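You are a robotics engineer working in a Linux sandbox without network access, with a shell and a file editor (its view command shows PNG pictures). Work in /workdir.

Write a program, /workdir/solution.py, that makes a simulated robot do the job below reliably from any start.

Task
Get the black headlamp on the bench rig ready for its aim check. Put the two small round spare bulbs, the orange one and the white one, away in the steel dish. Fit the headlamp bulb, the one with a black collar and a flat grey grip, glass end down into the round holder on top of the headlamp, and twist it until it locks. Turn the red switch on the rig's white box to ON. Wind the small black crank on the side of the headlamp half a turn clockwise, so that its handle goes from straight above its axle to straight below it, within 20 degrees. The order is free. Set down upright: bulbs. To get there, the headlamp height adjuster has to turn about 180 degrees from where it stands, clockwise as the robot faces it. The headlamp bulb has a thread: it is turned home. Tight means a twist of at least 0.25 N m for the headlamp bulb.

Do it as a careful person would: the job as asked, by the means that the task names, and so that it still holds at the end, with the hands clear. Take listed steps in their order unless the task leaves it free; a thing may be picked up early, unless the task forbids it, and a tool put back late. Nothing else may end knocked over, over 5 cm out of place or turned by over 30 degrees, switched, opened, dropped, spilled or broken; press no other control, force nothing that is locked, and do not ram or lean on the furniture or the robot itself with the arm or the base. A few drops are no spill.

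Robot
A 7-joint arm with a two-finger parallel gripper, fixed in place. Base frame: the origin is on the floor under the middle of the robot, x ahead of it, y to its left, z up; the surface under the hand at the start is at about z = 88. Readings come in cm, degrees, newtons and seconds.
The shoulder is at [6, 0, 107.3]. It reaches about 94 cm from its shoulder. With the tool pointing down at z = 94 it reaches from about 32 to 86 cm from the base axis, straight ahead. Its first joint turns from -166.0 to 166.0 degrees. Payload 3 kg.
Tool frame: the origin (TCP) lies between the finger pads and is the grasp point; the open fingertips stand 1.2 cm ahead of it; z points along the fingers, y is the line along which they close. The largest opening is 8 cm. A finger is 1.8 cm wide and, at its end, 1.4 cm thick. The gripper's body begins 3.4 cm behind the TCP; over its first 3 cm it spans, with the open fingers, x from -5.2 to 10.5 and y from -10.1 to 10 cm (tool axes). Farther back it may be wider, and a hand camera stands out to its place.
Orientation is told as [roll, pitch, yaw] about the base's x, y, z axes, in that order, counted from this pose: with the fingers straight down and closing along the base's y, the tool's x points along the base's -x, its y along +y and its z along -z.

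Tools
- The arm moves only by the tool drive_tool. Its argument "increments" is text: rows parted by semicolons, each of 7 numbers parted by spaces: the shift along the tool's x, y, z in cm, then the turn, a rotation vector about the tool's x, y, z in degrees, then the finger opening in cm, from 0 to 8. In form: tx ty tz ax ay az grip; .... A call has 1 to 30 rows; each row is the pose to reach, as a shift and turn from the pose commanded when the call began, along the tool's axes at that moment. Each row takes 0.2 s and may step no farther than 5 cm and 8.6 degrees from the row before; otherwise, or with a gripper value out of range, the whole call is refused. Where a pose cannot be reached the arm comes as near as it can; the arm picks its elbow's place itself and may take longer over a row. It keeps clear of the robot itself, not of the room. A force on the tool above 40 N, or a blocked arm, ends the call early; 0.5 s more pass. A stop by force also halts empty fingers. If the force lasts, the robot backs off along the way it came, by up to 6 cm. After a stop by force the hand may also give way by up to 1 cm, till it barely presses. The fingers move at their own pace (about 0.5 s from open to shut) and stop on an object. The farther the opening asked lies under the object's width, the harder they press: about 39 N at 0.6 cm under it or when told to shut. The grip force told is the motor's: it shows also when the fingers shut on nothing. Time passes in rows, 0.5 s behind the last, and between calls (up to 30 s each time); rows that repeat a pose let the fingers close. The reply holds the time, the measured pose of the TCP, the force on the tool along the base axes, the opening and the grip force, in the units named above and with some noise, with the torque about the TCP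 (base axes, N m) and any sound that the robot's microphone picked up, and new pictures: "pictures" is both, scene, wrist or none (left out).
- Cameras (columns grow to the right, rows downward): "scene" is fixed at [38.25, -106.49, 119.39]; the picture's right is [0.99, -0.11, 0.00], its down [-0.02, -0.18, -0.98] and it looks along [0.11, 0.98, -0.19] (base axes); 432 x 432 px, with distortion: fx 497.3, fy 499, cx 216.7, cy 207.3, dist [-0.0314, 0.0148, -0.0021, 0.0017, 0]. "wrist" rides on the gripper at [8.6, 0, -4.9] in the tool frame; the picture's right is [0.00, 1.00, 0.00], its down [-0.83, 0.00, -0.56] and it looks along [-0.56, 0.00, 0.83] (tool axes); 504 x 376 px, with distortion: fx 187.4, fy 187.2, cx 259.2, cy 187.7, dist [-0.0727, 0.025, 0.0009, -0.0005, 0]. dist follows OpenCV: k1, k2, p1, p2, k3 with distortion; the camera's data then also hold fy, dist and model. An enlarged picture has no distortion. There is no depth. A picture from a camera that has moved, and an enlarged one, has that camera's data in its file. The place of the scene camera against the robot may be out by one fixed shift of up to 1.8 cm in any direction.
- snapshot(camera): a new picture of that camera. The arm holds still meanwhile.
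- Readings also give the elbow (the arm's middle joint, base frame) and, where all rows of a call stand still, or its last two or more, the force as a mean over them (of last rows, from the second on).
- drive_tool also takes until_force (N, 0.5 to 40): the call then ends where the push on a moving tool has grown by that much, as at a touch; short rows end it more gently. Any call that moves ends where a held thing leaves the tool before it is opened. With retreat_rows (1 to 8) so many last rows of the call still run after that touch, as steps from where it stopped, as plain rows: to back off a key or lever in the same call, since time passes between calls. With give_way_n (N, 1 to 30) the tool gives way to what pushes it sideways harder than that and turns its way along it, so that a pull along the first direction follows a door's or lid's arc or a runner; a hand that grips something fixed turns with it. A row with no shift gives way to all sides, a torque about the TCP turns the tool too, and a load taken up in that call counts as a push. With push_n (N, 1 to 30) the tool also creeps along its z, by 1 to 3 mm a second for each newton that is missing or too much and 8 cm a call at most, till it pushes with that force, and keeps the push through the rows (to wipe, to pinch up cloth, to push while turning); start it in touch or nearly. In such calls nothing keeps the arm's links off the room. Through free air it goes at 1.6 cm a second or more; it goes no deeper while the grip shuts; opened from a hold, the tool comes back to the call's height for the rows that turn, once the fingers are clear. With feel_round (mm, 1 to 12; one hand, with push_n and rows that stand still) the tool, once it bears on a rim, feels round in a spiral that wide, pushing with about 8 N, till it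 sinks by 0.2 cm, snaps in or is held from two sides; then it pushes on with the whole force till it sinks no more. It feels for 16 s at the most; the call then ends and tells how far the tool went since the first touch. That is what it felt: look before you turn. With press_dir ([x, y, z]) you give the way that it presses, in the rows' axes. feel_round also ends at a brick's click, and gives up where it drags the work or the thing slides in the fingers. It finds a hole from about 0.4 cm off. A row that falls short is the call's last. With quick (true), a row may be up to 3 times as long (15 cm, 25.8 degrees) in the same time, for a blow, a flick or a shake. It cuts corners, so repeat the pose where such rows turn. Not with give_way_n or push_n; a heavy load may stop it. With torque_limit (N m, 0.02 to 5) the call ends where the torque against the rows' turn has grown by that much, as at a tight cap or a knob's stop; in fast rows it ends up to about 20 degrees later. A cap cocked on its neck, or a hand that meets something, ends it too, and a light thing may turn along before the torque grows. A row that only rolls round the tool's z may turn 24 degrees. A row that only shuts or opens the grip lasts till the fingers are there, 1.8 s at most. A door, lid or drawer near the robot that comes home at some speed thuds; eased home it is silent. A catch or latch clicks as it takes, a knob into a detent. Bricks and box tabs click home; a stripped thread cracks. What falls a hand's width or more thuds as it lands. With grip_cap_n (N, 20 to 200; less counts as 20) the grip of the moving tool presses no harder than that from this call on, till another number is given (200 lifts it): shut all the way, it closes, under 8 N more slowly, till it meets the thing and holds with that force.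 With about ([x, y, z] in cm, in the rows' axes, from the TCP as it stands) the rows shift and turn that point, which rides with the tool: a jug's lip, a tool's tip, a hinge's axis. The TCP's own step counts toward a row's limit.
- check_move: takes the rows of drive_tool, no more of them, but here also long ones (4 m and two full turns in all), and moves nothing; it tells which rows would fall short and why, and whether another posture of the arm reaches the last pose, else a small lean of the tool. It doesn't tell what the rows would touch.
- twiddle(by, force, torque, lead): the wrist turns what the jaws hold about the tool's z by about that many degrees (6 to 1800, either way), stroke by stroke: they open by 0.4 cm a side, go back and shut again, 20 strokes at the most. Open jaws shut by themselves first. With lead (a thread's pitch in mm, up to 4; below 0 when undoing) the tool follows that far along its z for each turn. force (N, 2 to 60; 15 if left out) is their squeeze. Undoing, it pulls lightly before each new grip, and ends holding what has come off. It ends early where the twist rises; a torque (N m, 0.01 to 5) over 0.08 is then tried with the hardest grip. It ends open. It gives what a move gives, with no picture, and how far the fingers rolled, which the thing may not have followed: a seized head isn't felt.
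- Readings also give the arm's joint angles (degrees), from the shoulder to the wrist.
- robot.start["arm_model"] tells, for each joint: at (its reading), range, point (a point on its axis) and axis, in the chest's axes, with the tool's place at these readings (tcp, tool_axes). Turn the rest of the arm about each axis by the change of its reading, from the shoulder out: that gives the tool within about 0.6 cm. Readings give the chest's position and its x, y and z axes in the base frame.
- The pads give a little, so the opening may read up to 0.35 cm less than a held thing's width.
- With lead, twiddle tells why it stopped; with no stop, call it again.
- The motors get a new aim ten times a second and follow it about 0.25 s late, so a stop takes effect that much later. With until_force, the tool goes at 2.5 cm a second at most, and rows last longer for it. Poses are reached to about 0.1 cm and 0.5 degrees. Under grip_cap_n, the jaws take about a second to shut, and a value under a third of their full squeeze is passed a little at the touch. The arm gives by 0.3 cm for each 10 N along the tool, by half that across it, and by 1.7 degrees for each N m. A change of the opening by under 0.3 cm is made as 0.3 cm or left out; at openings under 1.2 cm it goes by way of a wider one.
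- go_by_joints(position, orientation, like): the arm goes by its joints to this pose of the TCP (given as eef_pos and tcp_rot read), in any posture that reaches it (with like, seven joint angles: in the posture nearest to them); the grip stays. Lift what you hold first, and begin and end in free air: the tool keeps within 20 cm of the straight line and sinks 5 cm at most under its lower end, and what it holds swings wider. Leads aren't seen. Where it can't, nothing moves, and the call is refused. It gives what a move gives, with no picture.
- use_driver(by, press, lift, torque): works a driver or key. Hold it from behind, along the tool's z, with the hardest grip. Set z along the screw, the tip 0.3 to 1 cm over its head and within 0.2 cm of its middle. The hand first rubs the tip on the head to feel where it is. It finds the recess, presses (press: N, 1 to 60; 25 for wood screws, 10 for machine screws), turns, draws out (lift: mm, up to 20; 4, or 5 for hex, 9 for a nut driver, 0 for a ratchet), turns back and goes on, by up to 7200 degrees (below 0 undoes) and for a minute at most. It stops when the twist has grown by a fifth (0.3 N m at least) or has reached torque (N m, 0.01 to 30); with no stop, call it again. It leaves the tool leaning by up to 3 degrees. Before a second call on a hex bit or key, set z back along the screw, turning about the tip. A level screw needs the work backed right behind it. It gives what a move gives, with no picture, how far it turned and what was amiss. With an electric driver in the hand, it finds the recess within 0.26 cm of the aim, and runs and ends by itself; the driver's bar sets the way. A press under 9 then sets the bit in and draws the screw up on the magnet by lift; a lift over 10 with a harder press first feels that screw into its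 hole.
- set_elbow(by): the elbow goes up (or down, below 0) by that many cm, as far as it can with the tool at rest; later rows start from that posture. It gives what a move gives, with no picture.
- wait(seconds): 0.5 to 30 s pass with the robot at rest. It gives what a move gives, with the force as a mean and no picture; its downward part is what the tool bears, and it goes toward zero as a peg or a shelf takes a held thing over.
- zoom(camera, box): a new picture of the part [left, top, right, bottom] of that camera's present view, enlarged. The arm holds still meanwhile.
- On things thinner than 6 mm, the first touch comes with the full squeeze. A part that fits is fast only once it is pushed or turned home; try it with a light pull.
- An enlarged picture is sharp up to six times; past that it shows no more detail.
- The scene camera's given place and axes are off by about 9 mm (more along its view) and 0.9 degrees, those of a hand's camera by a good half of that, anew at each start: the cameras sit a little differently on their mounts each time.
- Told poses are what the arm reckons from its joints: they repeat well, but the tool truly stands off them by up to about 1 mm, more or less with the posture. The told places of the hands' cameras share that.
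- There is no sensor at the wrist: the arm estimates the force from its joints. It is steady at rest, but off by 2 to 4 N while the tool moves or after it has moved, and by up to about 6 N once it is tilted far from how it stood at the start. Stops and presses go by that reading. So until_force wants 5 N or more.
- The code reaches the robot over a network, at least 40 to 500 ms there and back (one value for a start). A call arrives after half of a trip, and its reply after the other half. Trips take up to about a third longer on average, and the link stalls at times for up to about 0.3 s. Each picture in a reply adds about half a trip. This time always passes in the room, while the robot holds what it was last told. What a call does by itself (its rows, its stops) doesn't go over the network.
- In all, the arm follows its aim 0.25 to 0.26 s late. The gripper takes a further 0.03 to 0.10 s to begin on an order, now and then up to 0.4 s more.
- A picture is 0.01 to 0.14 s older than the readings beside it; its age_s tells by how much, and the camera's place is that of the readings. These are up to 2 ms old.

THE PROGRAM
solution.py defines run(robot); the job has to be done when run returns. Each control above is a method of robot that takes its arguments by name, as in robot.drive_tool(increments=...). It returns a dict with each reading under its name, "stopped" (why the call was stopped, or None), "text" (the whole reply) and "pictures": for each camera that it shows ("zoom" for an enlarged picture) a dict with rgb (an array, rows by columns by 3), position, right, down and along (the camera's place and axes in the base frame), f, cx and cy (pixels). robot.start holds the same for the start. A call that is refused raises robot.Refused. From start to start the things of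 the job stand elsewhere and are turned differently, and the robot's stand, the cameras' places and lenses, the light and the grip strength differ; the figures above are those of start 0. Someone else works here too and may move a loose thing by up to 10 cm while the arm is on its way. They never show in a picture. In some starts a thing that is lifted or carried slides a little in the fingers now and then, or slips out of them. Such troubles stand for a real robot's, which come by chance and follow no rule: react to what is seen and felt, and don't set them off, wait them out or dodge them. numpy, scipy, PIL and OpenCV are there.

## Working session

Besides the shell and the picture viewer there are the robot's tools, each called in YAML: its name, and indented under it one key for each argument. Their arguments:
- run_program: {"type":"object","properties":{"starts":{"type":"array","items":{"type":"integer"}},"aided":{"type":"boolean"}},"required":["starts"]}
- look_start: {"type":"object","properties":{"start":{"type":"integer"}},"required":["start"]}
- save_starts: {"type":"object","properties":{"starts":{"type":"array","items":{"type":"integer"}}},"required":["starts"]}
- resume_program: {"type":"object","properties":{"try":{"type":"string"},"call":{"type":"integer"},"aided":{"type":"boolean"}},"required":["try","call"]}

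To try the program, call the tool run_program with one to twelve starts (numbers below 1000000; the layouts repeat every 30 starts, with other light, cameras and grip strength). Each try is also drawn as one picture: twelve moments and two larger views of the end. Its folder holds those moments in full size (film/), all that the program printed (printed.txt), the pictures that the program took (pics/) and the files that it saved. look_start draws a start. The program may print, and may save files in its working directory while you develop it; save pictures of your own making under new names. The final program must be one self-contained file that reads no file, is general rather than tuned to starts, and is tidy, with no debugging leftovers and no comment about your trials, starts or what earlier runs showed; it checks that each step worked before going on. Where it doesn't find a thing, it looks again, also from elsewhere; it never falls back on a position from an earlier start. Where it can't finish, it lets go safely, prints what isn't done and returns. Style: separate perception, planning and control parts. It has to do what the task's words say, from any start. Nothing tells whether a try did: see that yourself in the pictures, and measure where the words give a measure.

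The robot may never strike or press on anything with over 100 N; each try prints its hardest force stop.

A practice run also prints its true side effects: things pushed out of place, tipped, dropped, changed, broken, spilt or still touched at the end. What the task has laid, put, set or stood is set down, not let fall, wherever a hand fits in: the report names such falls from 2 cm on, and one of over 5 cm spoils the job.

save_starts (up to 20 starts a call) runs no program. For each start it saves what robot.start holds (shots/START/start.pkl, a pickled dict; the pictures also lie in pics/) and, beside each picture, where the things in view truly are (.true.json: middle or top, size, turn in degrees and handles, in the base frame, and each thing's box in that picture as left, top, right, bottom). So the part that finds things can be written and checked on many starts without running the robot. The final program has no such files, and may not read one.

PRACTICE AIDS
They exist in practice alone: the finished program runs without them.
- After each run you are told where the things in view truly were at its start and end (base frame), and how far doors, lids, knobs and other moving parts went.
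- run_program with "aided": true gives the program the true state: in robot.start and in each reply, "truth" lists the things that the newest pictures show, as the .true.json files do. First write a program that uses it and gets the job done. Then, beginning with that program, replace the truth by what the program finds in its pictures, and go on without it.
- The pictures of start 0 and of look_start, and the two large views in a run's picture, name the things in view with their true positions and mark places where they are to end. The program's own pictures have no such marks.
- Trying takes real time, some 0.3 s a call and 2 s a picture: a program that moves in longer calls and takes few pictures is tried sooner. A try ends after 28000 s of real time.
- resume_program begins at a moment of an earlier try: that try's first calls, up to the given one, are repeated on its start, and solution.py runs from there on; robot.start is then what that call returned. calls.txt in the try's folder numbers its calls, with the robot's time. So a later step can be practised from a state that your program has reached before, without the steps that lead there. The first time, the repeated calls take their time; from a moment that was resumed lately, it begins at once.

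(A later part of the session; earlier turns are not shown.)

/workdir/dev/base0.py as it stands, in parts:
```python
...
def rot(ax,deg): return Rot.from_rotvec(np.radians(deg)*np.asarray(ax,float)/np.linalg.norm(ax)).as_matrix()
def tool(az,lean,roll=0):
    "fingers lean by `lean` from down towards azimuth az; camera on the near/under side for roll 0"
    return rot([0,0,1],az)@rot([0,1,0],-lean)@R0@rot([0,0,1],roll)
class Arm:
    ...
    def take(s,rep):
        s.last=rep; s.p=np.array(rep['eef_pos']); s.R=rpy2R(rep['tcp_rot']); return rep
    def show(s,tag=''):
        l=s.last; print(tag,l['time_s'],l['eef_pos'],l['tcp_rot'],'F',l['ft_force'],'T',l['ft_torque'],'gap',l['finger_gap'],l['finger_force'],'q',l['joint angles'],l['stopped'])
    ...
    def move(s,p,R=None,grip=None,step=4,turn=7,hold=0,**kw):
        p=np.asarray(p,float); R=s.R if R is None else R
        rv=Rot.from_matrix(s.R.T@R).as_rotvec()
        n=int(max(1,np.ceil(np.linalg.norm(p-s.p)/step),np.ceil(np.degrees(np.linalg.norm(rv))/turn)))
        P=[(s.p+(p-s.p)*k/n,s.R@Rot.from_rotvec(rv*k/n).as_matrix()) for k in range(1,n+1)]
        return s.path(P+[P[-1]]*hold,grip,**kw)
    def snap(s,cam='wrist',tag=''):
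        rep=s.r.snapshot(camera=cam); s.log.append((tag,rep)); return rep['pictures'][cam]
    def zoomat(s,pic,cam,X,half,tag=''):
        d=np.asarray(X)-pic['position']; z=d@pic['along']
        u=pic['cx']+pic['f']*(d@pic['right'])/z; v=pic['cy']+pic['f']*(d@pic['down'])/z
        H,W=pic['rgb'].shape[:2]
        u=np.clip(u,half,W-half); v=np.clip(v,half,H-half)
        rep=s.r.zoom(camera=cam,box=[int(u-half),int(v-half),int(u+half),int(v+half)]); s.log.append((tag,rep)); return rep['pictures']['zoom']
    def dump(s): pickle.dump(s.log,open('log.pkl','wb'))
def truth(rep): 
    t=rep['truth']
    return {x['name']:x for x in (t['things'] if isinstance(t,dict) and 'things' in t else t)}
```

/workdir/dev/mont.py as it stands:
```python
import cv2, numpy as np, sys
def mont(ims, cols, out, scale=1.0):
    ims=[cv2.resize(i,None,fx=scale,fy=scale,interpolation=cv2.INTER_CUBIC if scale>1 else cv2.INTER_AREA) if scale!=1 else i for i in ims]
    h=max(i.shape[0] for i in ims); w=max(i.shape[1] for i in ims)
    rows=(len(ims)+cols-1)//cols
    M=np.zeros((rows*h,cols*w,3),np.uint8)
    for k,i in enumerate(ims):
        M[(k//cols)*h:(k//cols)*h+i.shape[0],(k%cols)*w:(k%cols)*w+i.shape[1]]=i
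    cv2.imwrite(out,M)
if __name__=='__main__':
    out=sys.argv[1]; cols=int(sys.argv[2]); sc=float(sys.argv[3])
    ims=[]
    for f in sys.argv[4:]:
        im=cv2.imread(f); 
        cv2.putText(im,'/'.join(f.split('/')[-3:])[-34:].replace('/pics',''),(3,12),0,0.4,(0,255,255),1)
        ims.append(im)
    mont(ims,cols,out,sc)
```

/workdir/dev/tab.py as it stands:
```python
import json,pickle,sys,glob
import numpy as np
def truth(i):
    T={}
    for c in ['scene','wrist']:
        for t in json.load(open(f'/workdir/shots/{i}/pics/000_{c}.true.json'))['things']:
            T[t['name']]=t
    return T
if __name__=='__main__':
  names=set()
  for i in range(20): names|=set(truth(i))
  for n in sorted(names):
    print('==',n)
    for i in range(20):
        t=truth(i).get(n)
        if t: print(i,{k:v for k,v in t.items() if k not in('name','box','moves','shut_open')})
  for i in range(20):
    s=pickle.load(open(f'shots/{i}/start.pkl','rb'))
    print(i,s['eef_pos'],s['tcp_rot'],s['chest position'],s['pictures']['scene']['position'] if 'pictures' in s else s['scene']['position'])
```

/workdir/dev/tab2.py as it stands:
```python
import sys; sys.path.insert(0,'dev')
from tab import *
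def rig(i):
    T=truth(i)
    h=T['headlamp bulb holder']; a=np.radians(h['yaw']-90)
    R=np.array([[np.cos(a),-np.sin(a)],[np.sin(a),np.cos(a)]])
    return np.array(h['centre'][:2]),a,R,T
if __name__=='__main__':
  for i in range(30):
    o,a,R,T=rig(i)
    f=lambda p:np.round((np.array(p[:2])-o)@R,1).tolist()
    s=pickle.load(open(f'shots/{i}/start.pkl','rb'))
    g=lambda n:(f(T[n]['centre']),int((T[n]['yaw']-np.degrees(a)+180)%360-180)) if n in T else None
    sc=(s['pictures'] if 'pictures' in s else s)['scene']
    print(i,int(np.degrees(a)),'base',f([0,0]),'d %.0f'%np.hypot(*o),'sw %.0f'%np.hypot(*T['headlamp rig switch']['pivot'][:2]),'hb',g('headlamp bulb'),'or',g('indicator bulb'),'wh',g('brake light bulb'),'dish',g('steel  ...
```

View /workdir/dev/m1.png

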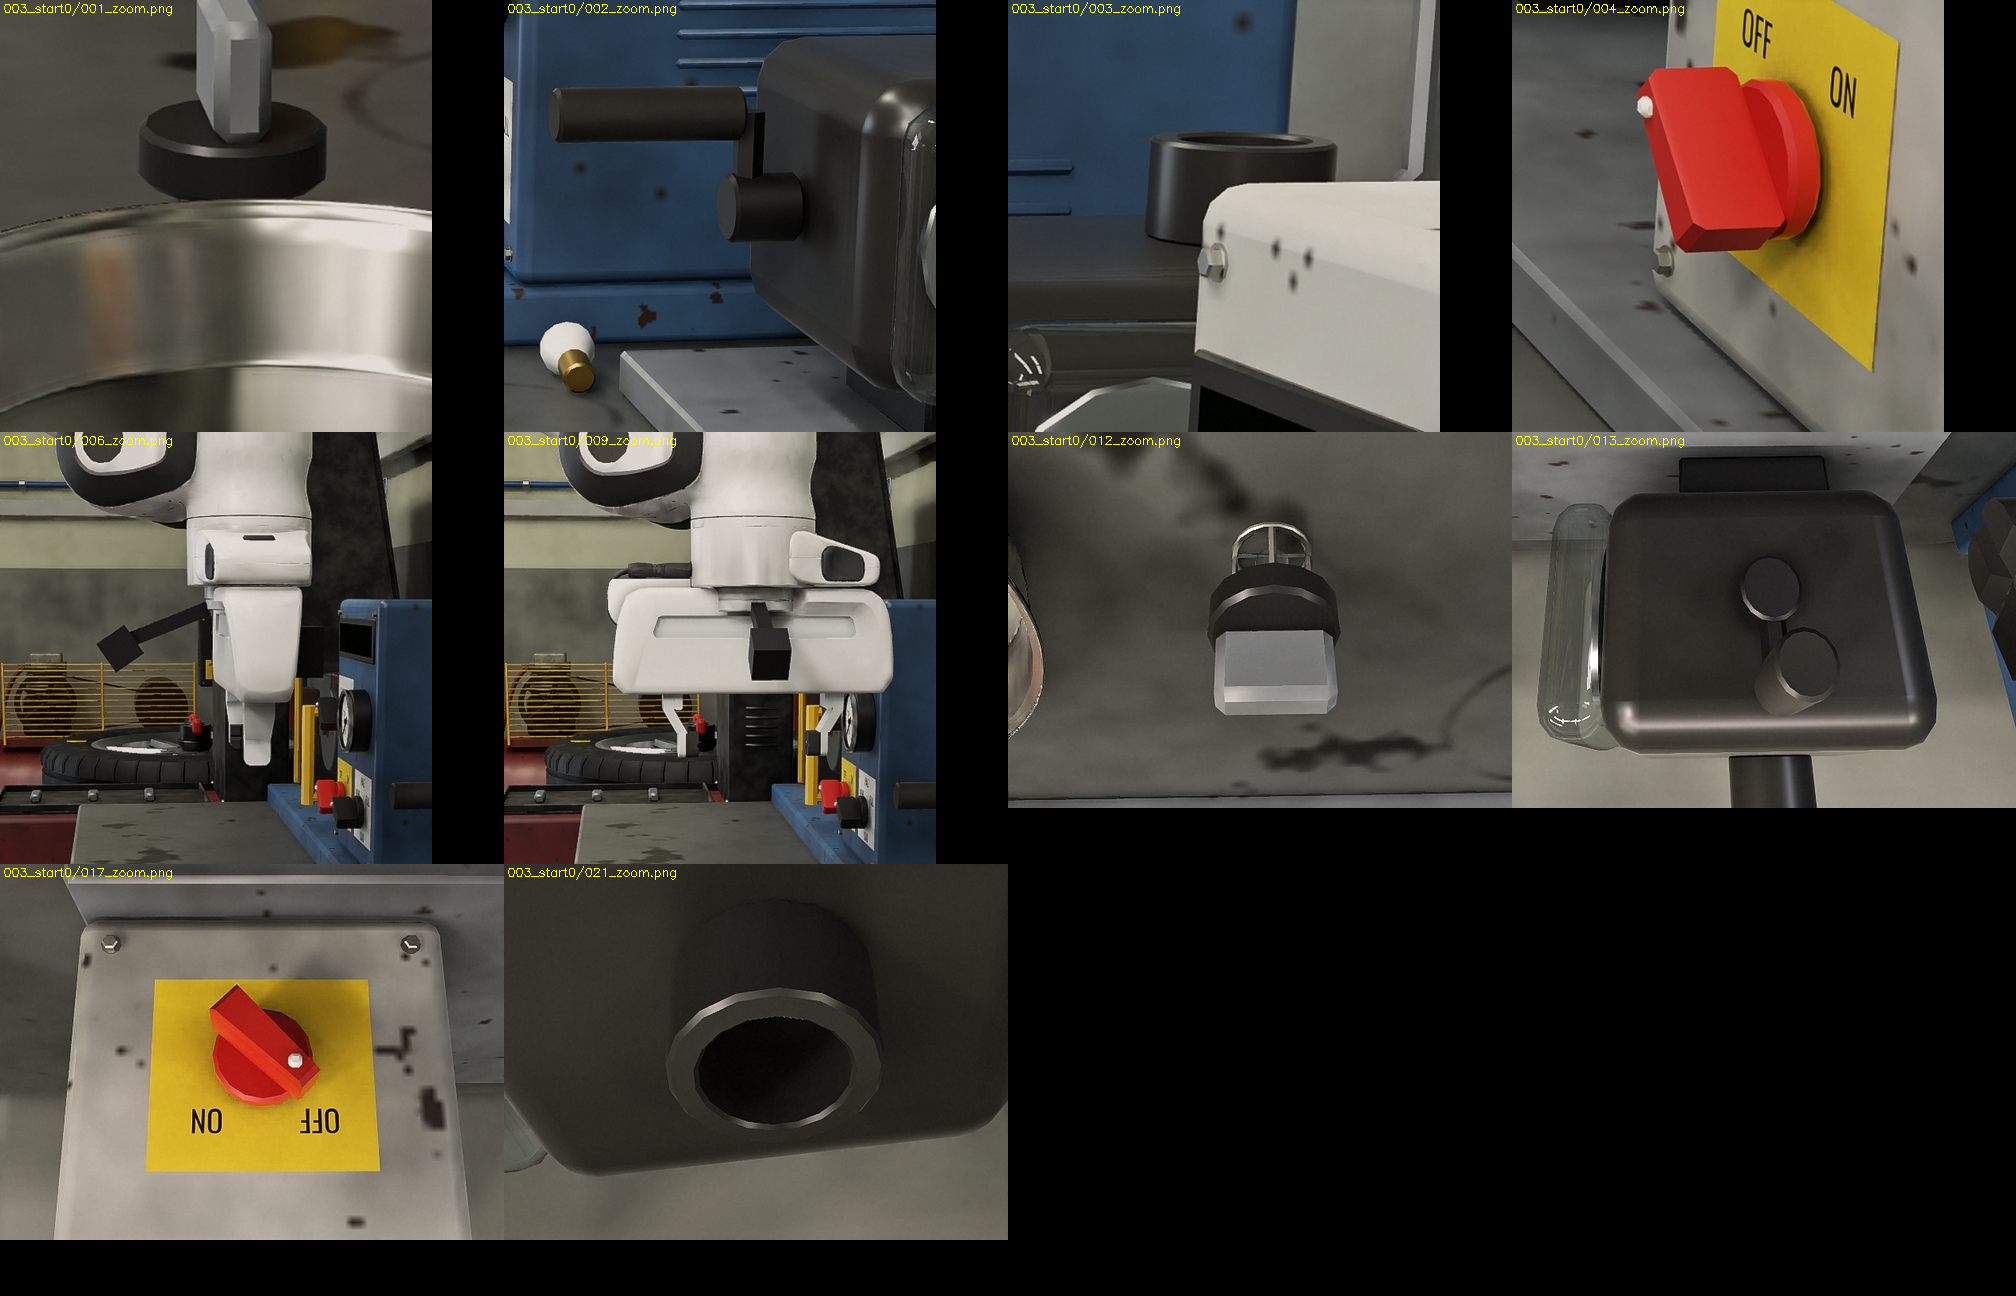

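```bash
cd /workdir; cat > dev/e2.py <<'E'
def tb(a,n='headlamp bulb'):
    rep=a.r.snapshot(camera='wrist'); a.log.append(('',rep))
    t=truth(rep).get(n); print('   truth',t and (t['centre'],t['yaw'],t['tilt'],t['foot_top_z']))
def run(robot):
    a=Arm(robot)
    sc=robot.start['pictures']['scene']
    B=np.array([42.43,21.21]); H=np.array([61.52,47.38])
    R=tool(135,0)
    a.move([*B,102],R); a.show()
    a.zoomat(sc,'scene',[*B,91],18)
    a.move([*B,93.2],R,step=2,hold=1); a.move([*B,93.2],R); a.show()
    a.move(a.p,grip=0,hold=3); a.show()
    a.move([*B,116],R); a.show()
    w=a.snap(); a.zoomat(w,'wrist',a.p-[0,0,2],70)
    R=tool(100,0)
    a.move([*H,115],R,hold=1); a.move([*H,115],R); a.show(); tb(a)
    a.zoomat(sc,'scene',[*H,109],25)
    a.move([*H,108],R,step=0.5,until_force=6); a.show(); print(a.last['text']); tb(a)
    a.zoomat(sc,'scene',[*H,109],25)
    for k in range(8):
        a.take(robot.drive_tool(increments=';'.join('0 0 0 0 0 %d 0'%(5*j) for j in range(1,5)),push_n=6,torque_limit=0.4)); a.show(); print(a.last['text'][:0]); tb(a)
        if a.last['stopped']: print(a.last['text']); break
    a.zoomat(sc,'scene',[*H,109],25)
    a.dump()
E
cat dev/base0.py dev/e2.py > solution.py
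```

```text
(no output)
```

run_program:
  starts: [11]
  aided: true

```text
start 11: the program ran to its end; ended at 28 s after 26 calls; force stops 0; side effects: headlamp bulb is still touched; picture: runs/004_start11/film.png
truly, at the start (base frame, cm): indicator bulb middle [49.1, 14.7, 89.2], turned -162.0 degrees; steel parts dish middle [68.7, 5.4, 90.1], turned -6.0 degrees; brake light bulb middle [34.8, 44.1, 89.2], turned -46.0 degrees; headlamp bulb holder middle [61.5, 47.4, 106.4], turned 135.0 degrees; headlamp rig switch middle [74.7, 12.5, 96.0], turned to 0.0 degrees (shut 0.0, open 90.0); headlamp height adjuster middle [50.6, 35.1, 101.3], turned to -0.0 degrees (shut 0.0, open 360.0); headlamp bulb middle [42.4, 21.2, 91.1], turned -45.0 degrees; headlamp reflector middle [66.2, 38.8, 99.0], turned to -0.0 degrees (shut 0.0, open 360.0)
truly, at the end (base frame, cm): indicator bulb middle [49.1, 14.7, 89.2], turned -162.0 degrees; steel parts dish middle [68.7, 5.4, 90.1], turned -6.0 degrees; brake light bulb middle [34.8, 44.1, 89.2], turned -46.0 degrees; headlamp bulb holder middle [61.5, 47.4, 106.4], turned 135.0 degrees; headlamp rig switch middle [74.7, 12.5, 96.0], turned to 0.0 degrees (shut 0.0, open 90.0); headlamp height adjuster middle [50.6, 35.1, 101.3], turned to -0.0 degrees (shut 0.0, open 360.0); headlamp bulb middle [61.5, 47.4, 108.4], turned -170.0 degrees; headlamp reflector middle [66.2, 38.8, 99.0], turned to -0.0 degrees (shut 0.0, open 360.0); alternator load dial middle [29.8, 50.3, 97.0], turned to 0.0 degrees (shut 0.0, open 120.0); belt tension knob middle [23.1, 57.1, 106.0], turned to -0.0 degrees (shut 0.0, open 90.0); alternator rig switch middle [23.1, 57.1, 97.0], turned to 0.0 degrees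 (shut 0.0, open 90.0)
truly, parts that move: headlamp rig switch turns from 0 (shut) to 90 (open) degrees: 0 at the start, 0 to 0 on the way, 0 at the end; headlamp height adjuster turns from 0 (shut) to 360 (open) degrees: -0 at the start, -0 to -0 on the way, -0 at the end; headlamp reflector turns from 0 (shut) to 360 (open) degrees: -0 at the start, -0 to -0 on the way, -0 at the end; alternator load dial turns from 0 (shut) to 120 (open) degrees: 0 at the start, 0 to 0 on the way, 0 at the end; pulley drawer slides from 0 (shut) to 400 (open) mm: 0 at the start, 0 to 0 on the way, 0 at the end; belt tension knob turns from 0 (shut) to 90 (open) degrees: -0 at the start, -0 to -0 on the way, -0 at the end; alternator rig switch turns from 0 (shut) to 90 (open) degrees: 0 at the start, 0 to 0 on the way, 0 at the end
, 0.2, 0.2] T [0.04, 0.12, 0.31] gap 1.21 42.3 q [32.9, 35.8, 12.0, 62.5, -7.1, 82.3, -56.3] stopped in row 11: the force on the tool changed by as much as was asked; the commanded pose now lies on the row's line, as far along as the tool got
time_s: 18.9
eef_pos: [61.52, 47.4, 110.55]
tcp_rot: [-0.1, 0.0, 99.9]
ft_force: [0.7, 0.2, 0.2]
ft_torque: [0.04, 0.12, 0.31]
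finger_gap: 1.21
finger_force: 42.3
joint angles: [32.9, 35.8, 12.0, 62.5, -7.1, 82.3, -56.3]
elbow: [26.12, 15.0, 128.2]
joints allow a turn about the tool's z of: [180.0, -160.0]
chest position: [0.01, -0.01, 107.31]
chest axes: [[1.0, 0.0, 0.0], [0.0, 1.0, 0.0], [0.0, 0.0, 1.0]]
stopped in row 11: the force on the tool changed by as much as was asked; the commanded pose now lies on the row's line, as far along as the tool got
   truth ([61.5, 47.4, 108.5], -80.0, 0, [105.3, 111.7])
 20.9 [61.52, 47.4, 110.53] [-0.1, -0.1, 80.1] F [0.8, 1.5, 5.3] T [-0.07, 0.06, 0.24] gap 1.21 41.7 q [34.6, 35.6, 9.3, 62.5, -5.4, 82.2, -37.2] None

   truth ([61.5, 47.4, 108.5], -100.0, 0, [105.3, 111.6])
 22.6 [61.52, 47.4, 110.5] [0.0, -0.1, 60.1] F [1.4, 2.1, 8.2] T [-0.21, 0.27, 0.28] gap 1.21 42.2 q [36.3, 35.4, 6.5, 62.7, -3.8, 82.0, -17.9] None

   truth ([61.5, 47.4, 108.5], -120.0, 0, [105.3, 111.6])
 24.3 [61.51, 47.38, 110.49] [0.0, -0.1, 40.0] F [1.6, 0.7, 4.6] T [-0.13, 0.28, 0.41] gap 1.21 41.9 q [38.1, 35.3, 3.8, 62.7, -2.2, 81.9, 1.5] None

   truth ([61.5, 47.4, 108.4], -140.0, 0, [105.3, 111.6])
 26.1 [61.51, 47.38, 110.47] [0.0, -0.1, 20.4] F [4.0, 3.3, 4.9] T [-0.28, 0.34, 0.4] gap 1.21 42.0 q [39.8, 35.2, 1.1, 62.8, -0.7, 81.8, 20.4] None

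   truth ([61.5, 47.4, 108.4], -160.0, 0, [105.3, 111.6])
 27.8 [61.49, 47.38, 110.45] [0.2, -0.1, 9.2] F [2.8, 1.6, -1.5] T [0.1, 0.28, 0.43] gap 1.21 41.9 q [40.6, 35.1, -0.2, 63.0, 0.2, 81.7, 31.2] stopped in row 4: the torque grew by the amount asked; the commanded pose is now the measured one

   truth ([61.5, 47.4, 108.4], -170.0, 0, [105.2, 111.6])
time_s: 27.8
eef_pos: [61.49, 47.38, 110.45]
tcp_rot: [0.2, -0.1, 9.2]
ft_force: [2.8, 1.6, -1.5]
ft_torque: [0.1, 0.28, 0.43]
finger_gap: 1.21
finger_force: 41.9
joint angles: [40.6, 35.1, -0.2, 63.0, 0.2, 81.7, 31.2]
elbow: [24.9, 16.21, 128.39]
joints allow a turn about the tool's z of: [90.0, -250.0]
chest position: [0.01, -0.01, 107.31]
chest axes: [[1.0, 0.0, 0.0], [0.0, 1.0, 0.0], [0.0, 0.0, 1.0]]
stopped in row 4: the torque grew by the amount asked; the commanded pose is now the measured one
```

```bash
cd /workdir; head -8 runs/004_start11/printed.txt; python3 dev/mont.py dev/m1.png 3 0.9 $(ls runs/004_start11/pics/*zoom*.png) $(ls runs/004_start11/pics/*wrist.png | tail -1)
```

```text
 4.6 [42.37, 21.19, 101.97] [-0.2, 0.1, 135.4] F [0.2, -0.3, 1.1] T [0.06, 0.03, 0.16] gap 7.99 0.0 q [23.8, -18.4, 6.4, 146.5, 2.5, 51.6, -107.1] None
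 7.6 [42.45, 21.26, 93.24] [-0.2, 0.1, 134.7] F [1.0, 2.0, 0.2] T [-0.11, 0.19, 0.05] gap 7.99 0.0 q [23.5, -8.1, 6.9, 151.3, 1.6, 36.5, -105.6] None
 9.4 [42.45, 21.26, 93.21] [-0.2, 0.1, 135.0] F [1.7, 2.0, -0.2] T [-0.19, 0.26, 0.1] gap 1.21 41.6 q [23.5, -8.1, 6.9, 151.4, 1.6, 36.5, -105.9] None
 11.4 [42.36, 21.17, 116.06] [0.0, -0.1, 135.0] F [2.2, 1.7, -2.4] T [-0.06, 0.36, 0.03] gap 1.21 42.2 q [24.2, -25.1, 5.1, 131.0, 2.3, 74.1, -106.9] None
 15.5 [61.49, 47.39, 115.13] [-0.1, -0.1, 99.9] F [0.2, 1.1, -2.1] T [-0.07, 0.13, -0.05] gap 1.21 41.9 q [34.0, 37.9, 11.8, 52.1, -7.2, 90.4, -56.7] None
   truth ([61.5, 47.4, 113.1], -80.0, 0, [109.9, 116.2])
STOP stopped in row 11: the force on the tool changed by as much as was asked; the commanded pose now lies on the row's line, as far along as the tool got
 18.9 [61.52, 47.4, 110.55] [-0.1, 0.0, 99.9] F [0.7, 0.2, 0.2] T [0.04, 0.12, 0.31] gap 1.21 42.3 q [32.9, 35.8, 12.0, 62.5, -7.1, 82.3, -56.3] stopped in row 11: the force on the tool changed by as much as was asked; the commanded pose now lies on the row's line, as far along as the tool got
```

View /workdir/dev/m1.png

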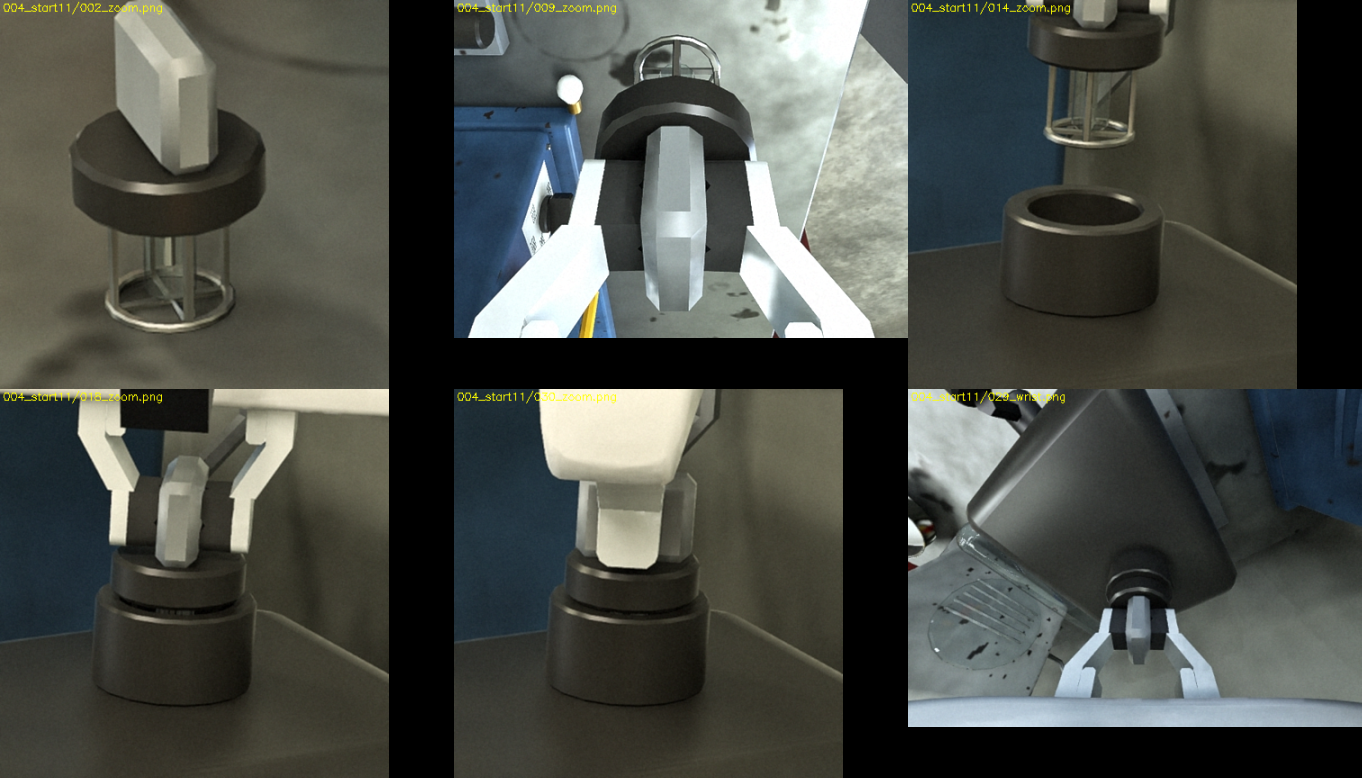

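```bash
cd /workdir; cat runs/004_start11/calls.txt | cut -c1-150; cat > dev/e3.py <<'E'
def tb(a,n='headlamp bulb'):
    t=truth(a.last).get(n); return t and (t['centre'],t['yaw'],t['tilt'],t['foot_top_z'])
def run(robot):
    a=Arm(robot); a.grip=0
    a.show()
    def step(d,**kw):
        n=int(np.ceil(abs(d)/5))
        rows=['0 0 0 0 0 %.2f 0'%(d*j/n) for j in range(1,n+1)]
        a.take(robot.drive_tool(increments=';'.join(rows+[rows[-1]]*3),**kw)); l=a.last
        extra=[x for x in l['text'].split('\n') if not x.startswith(('time_s','eef','tcp','ft_','finger','joint','elbow','chest'))]
        print(d,l['eef_pos'],l['tcp_rot'],l['ft_force'],l['ft_torque'],l['finger_gap'],l['finger_force'],tb(a),extra)
    step(40,pictures='wrist'); step(40,pictures='wrist'); step(3);step(3)
    for k in range(12): step(1,pictures='wrist')
    for k in range(8): step(2,pictures='wrist')
E
cat dev/base0.py dev/e3.py > solution.py
```

```text
1 4.6 s drive_tool
2 4.8 s zoom
3 6.7 s drive_tool
4 7.6 s drive_tool
5 9.4 s drive_tool
6 11.4 s drive_tool
7 11.6 s snapshot
8 11.9 s zoom
9 14.6 s drive_tool
10 15.5 s drive_tool
11 15.7 s snapshot
12 15.9 s zoom
13 18.9 s drive_tool
14 19.1 s snapshot
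15 19.3 s zoom
16 20.9 s drive_tool
17 21.0 s snapshot
18 22.6 s drive_tool
19 22.8 s snapshot
20 24.3 s drive_tool
21 24.5 s snapshot
22 26.1 s drive_tool
23 26.3 s snapshot
24 27.8 s drive_tool
25 28.0 s snapshot
26 28.2 s zoom
```

resume_program:
  try: "004_start11"
  call: 13
  aided: true

```text
start 11: the program ran to its end; ended at 59 s after 24 calls; force stops 0; side effects: headlamp bulb is still touched; picture: runs/005_start11/film.png
truly, at the start (base frame, cm): indicator bulb middle [49.1, 14.7, 89.2], turned -162.0 degrees; steel parts dish middle [68.7, 5.4, 90.1], turned -6.0 degrees; brake light bulb middle [34.8, 44.1, 89.2], turned -46.0 degrees; headlamp bulb holder middle [61.5, 47.4, 106.4], turned 135.0 degrees; headlamp rig switch middle [74.7, 12.5, 96.0], turned to 0.0 degrees (shut 0.0, open 90.0); headlamp height adjuster middle [50.6, 35.1, 101.3], turned to -0.0 degrees (shut 0.0, open 360.0); headlamp bulb middle [42.4, 21.2, 91.1], turned -45.0 degrees; headlamp reflector middle [66.2, 38.8, 99.0], turned to -0.0 degrees (shut 0.0, open 360.0)
truly, at the end (base frame, cm): indicator bulb middle [49.1, 14.7, 89.2], turned -162.0 degrees; steel parts dish middle [68.7, 5.4, 90.1], turned -6.0 degrees; brake light bulb middle [34.8, 44.1, 89.2], turned -46.0 degrees; headlamp bulb holder middle [61.5, 47.4, 106.4], turned 135.0 degrees; headlamp rig switch middle [74.7, 12.5, 96.0], turned to 0.0 degrees (shut 0.0, open 90.0); headlamp height adjuster middle [50.6, 35.1, 101.3], turned to -0.0 degrees (shut 0.0, open 360.0); headlamp bulb middle [61.5, 47.4, 108.4], turned -170.0 degrees; headlamp reflector middle [66.2, 38.8, 99.0], turned to -0.0 degrees (shut 0.0, open 360.0); alternator load dial middle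 [29.8, 50.3, 97.0], turned to 0.0 degrees (shut 0.0, open 120.0); belt tension knob middle [23.1, 57.1, 106.0], turned to -0.0 degrees (shut 0.0, open 90.0); alternator rig switch middle [23.1, 57.1, 97.0], turned to 0.0 degrees (shut 0.0, open 90.0)
truly, parts that move: headlamp rig switch turns from 0 (shut) to 90 (open) degrees: 0 at the start, 0 to 0 on the way, 0 at the end; headlamp height adjuster turns from 0 (shut) to 360 (open) degrees: -0 at the start, -0 to -0 on the way, -0 at the end; headlamp reflector turns from 0 (shut) to 360 (open) degrees: -0 at the start, -0 to -0 on the way, -0 at the end; alternator load dial turns from 0 (shut) to 120 (open) degrees: 0 at the start, 0 to 0 on the way, 0 at the end; pulley drawer slides from 0 (shut) to 400 (open) mm: 0 at the start, 0 to 0 on the way, 0 at the end; belt tension knob turns from 0 (shut) to 90 (open) degrees: -0 at the start, -0 to -0 on the way, -0 at the end; alternator rig switch turns from 0 (shut) to 90 (open) degrees: 0 at the start, 0 to 0 on the way, 0 at the end
4, 108.4], -170.0, 0, [105.3, 111.6]) ['mean force: [-0.78, 0.43, -3.62]']
1 [61.52, 47.4, 110.47] [0.0, -0.1, 8.6] [-0.3, 0.4, -3.2] [-0.07, 0.08, 0.88] 1.22 41.8 ([61.5, 47.4, 108.4], -170.0, 0, [105.3, 111.6]) ['mean force: [-0.21, 0.42, -3.2]']
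1 [61.53, 47.4, 110.47] [0.0, -0.1, 7.7] [4.5, 3.6, -3.7] [-0.07, 0.09, 0.99] 1.24 41.8 ([61.5, 47.4, 108.4], -170.0, 0, [105.2, 111.6]) ['mean force: [0.21, 0.62, -3.33]']
1 [61.53, 47.4, 110.47] [0.0, 0.1, 6.6] [-0.2, 0.9, -4.0] [-0.23, 0.09, 0.93] 1.28 41.8 ([61.5, 47.4, 108.4], -170.0, 0, [105.3, 111.6]) ['mean force: [-0.16, 0.82, -3.98]']
1 [61.53, 47.4, 110.47] [0.0, 0.0, 5.6] [3.4, 3.3, -3.7] [-0.22, 0.14, 0.9] 1.3 42.0 ([61.5, 47.4, 108.4], -170.0, 0, [105.2, 111.6]) ['mean force: [2.99, 2.94, -3.73]']
1 [61.53, 47.4, 110.47] [0.0, 0.1, 4.7] [3.8, 3.4, -3.6] [-0.15, 0.2, 0.93] 1.31 41.3 ([61.5, 47.4, 108.4], -170.0, 0, [105.2, 111.6]) ['mean force: [3.23, 3.09, -3.66]']
1 [61.52, 47.4, 110.47] [0.0, 0.1, 3.6] [3.6, 3.5, -3.8] [-0.2, 0.24, 1.01] 1.33 41.7 ([61.5, 47.4, 108.4], -170.0, 0, [105.2, 111.6]) ['mean force: [3.5, 3.53, -3.73]']
2 [61.53, 47.4, 110.47] [0.0, 0.1, 2.1] [-0.2, 0.4, -3.3] [-0.06, 0.02, 1.17] 1.37 41.4 ([61.5, 47.4, 108.4], -170.0, 0, [105.3, 111.6]) ['mean force: [0.14, 0.53, -3.34]']
2 [61.53, 47.4, 110.47] [0.0, 0.1, 0.0] [3.9, 1.8, -2.2] [-0.18, 0.15, 1.31] 1.42 41.8 ([61.5, 47.4, 108.4], -170.0, 0, [105.2, 111.6]) ['mean force: [3.94, 1.85, -2.43]']
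2 [61.53, 47.41, 110.47] [0.0, 0.1, -1.5] [0.6, -0.4, -1.9] [-0.04, 0.09, 1.44] 1.46 42.3 ([61.5, 47.4, 108.4], -170.0, 0, [105.3, 111.6]) ['mean force: [0.64, -0.41, -1.78]']
2 [61.52, 47.4, 110.47] [0.0, 0.1, -3.6] [-0.8, -0.8, -1.7] [0.06, 0.17, 1.4] 1.55 42.4 ([61.5, 47.4, 108.4], -170.0, 0, [105.3, 111.6]) ['mean force: [-0.62, -0.78, -1.82]']
2 [61.54, 47.41, 110.47] [0.0, 0.1, -5.4] [0.4, -0.6, -2.8] [0.09, -0.02, 1.43] 1.6 42.1 ([61.5, 47.4, 108.4], -170.0, 0, [105.3, 111.6]) ['mean force: [0.18, -0.58, -2.76]']
2 [61.51, 47.4, 110.47] [0.0, 0.1, -7.2] [-0.1, -0.6, -3.4] [-0.08, 0.16, 1.59] 1.67 42.2 ([61.5, 47.4, 108.4], -170.0, 0, [105.3, 111.6]) ['mean force: [0.47, -0.14, -3.47]']
2 [61.53, 47.4, 110.48] [0.0, 0.0, -9.2] [1.5, 0.3, -3.5] [-0.25, 0.19, 1.57] 1.75 42.0 ([61.5, 47.4, 108.4], -170.0, 0, [105.3, 111.6]) ['mean force: [1.24, 0.48, -3.49]']
2 [61.53, 47.4, 110.48] [0.0, 0.0, -11.3] [3.2, 2.4, -2.8] [-0.22, 0.03, 1.66] 1.84 42.1 ([61.5, 47.4, 108.4], -170.0, 0, [105.2, 111.6]) ['mean force: [3.3, 2.25, -2.87]']
```

```bash
cd /workdir; head -11 runs/005_start11/printed.txt | cut -c1-190
```

```text
 18.9 [61.52, 47.39, 110.56] [-0.1, 0.0, 99.9] F [0.7, 0.2, 0.2] T [0.04, 0.12, 0.31] gap 1.21 42.1 q [32.9, 35.8, 12.0, 62.5, -7.1, 82.3, -56.3] stopped in row 11: the force on the tool cha
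40 [61.52, 47.4, 110.52] [0.0, 0.0, 60.4] [0.3, 0.7, -3.1] [-0.11, 0.11, 0.1] 1.21 42.2 ([61.5, 47.4, 108.5], -120.0, 0, [105.3, 111.6]) ['mean force: [0.48, 0.68, -2.87]']
40 [61.52, 47.4, 110.47] [0.0, 0.0, 20.6] [0.0, -0.9, -3.3] [-0.02, 0.13, 0.44] 1.21 42.0 ([61.5, 47.4, 108.4], -159.0, 0, [105.3, 111.6]) ['mean force: [0.19, -1.08, -3.3]']
3 [61.52, 47.4, 110.47] [0.0, 0.0, 17.9] [-0.4, -0.4, -3.2] [0.06, 0.1, 0.51] 1.21 41.8 ([61.5, 47.4, 108.4], -162.0, 0, [105.3, 111.6]) ['mean force: [-0.35, -0.28, -3.33]']
3 [61.52, 47.4, 110.47] [0.0, 0.0, 14.6] [-0.9, -0.3, -2.8] [0.0, 0.0, 0.52] 1.21 42.3 ([61.5, 47.4, 108.4], -165.0, 0, [105.3, 111.6]) ['mean force: [-1.03, -0.24, -2.9]']
1 [61.52, 47.4, 110.47] [0.0, 0.0, 13.6] [-1.0, 0.3, -3.3] [-0.18, -0.03, 0.5] 1.21 42.0 ([61.5, 47.4, 108.4], -166.0, 0, [105.3, 111.6]) ['mean force: [-1.11, 0.28, -3.34]']
1 [61.52, 47.4, 110.47] [0.0, 0.0, 12.7] [-0.8, 0.3, -2.9] [-0.08, 0.08, 0.46] 1.21 41.8 ([61.5, 47.4, 108.4], -167.0, 0, [105.3, 111.6]) ['mean force: [-0.8, 0.25, -2.92]']
1 [61.52, 47.4, 110.47] [0.0, 0.0, 11.7] [-0.9, 0.4, -2.8] [-0.05, 0.09, 0.39] 1.21 42.1 ([61.5, 47.4, 108.4], -168.0, 0, [105.3, 111.6]) ['mean force: [-1.03, 0.56, -2.83]']
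1 [61.52, 47.4, 110.47] [0.0, 0.0, 10.7] [-1.6, 0.5, -3.5] [-0.04, -0.06, 0.37] 1.21 42.3 ([61.5, 47.4, 108.4], -169.0, 0, [105.3, 111.6]) ['mean force: [-1.53, 0.58, -3.47]']
1 [61.52, 47.4, 110.47] [0.0, -0.1, 9.8] [-1.0, 0.7, -3.6] [-0.13, 0.0, 0.45] 1.21 42.1 ([61.5, 47.4, 108.4], -170.0, 0, [105.2, 111.6]) ['mean force: [-1.02, 0.71, -3.64]']
1 [61.52, 47.4, 110.47] [0.0, -0.1, 9.5] [-0.9, 0.5, -3.7] [-0.14, -0.02, 0.83] 1.21 41.5 ([61.5, 47.4, 108.4], -170.0, 0, [105.3, 111.6]) ['mean force: [-0.78, 0.43, -3.62]']
```

```bash
cd /workdir
cat > dev/e4.py <<'E'
def run(robot):
    a=Arm(robot)
    T=truth(robot.start); h=T['headlamp bulb holder']; yaw=h['yaw']-90; o=np.array([*h['centre'][:2],0]); Q=rot([0,0,1],yaw)
    W=lambda p:o+Q@np.array(p,float)
    a.log.append(('start',robot.start))
    def view(p,az,lean,zooms=()):
        R=tool(yaw+az,lean)
        a.move(W(p),R); a.show(); w=a.snap(tag='view')
        for X,half in zooms: a.zoomat(w,'wrist',W(X),half,'zoom')
    view([-38,0,124],0,0)
    view([-38,-28,112],55,0,[([-14,-34,96],50)])
    view([-33,-25,108],0,10,[([-14,-34,96],50),([-16,-1,101],50)])
    view([-36,-8,112],0,-22,[([-32,-5,92],40)])
    view([-36,-14,106],85,15,[([-32,-5,92],40),([-16,-1,101],50)])
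    view([-38,2,108],0,22,[([-16,-1,101],50)])
    view([-38,22,112],-60,0,[([-16,-1,101],50)])
    view([-38,8,106],-95,15,[([-32,-5,92],40),([-16,-1,101],50)])
    view([-30,5,126],0,0)
    view([-10,10,128],0,10,[([0,0,107],50)])
    view([-6,-3,118],0,15,[([0,0,107],50)])
    view([-8,-30,120],20,15,[([0,0,107],50)])
    a.dump()
E
cat dev/base0.py dev/e4.py > solution.py
```

```text
(no output)
```

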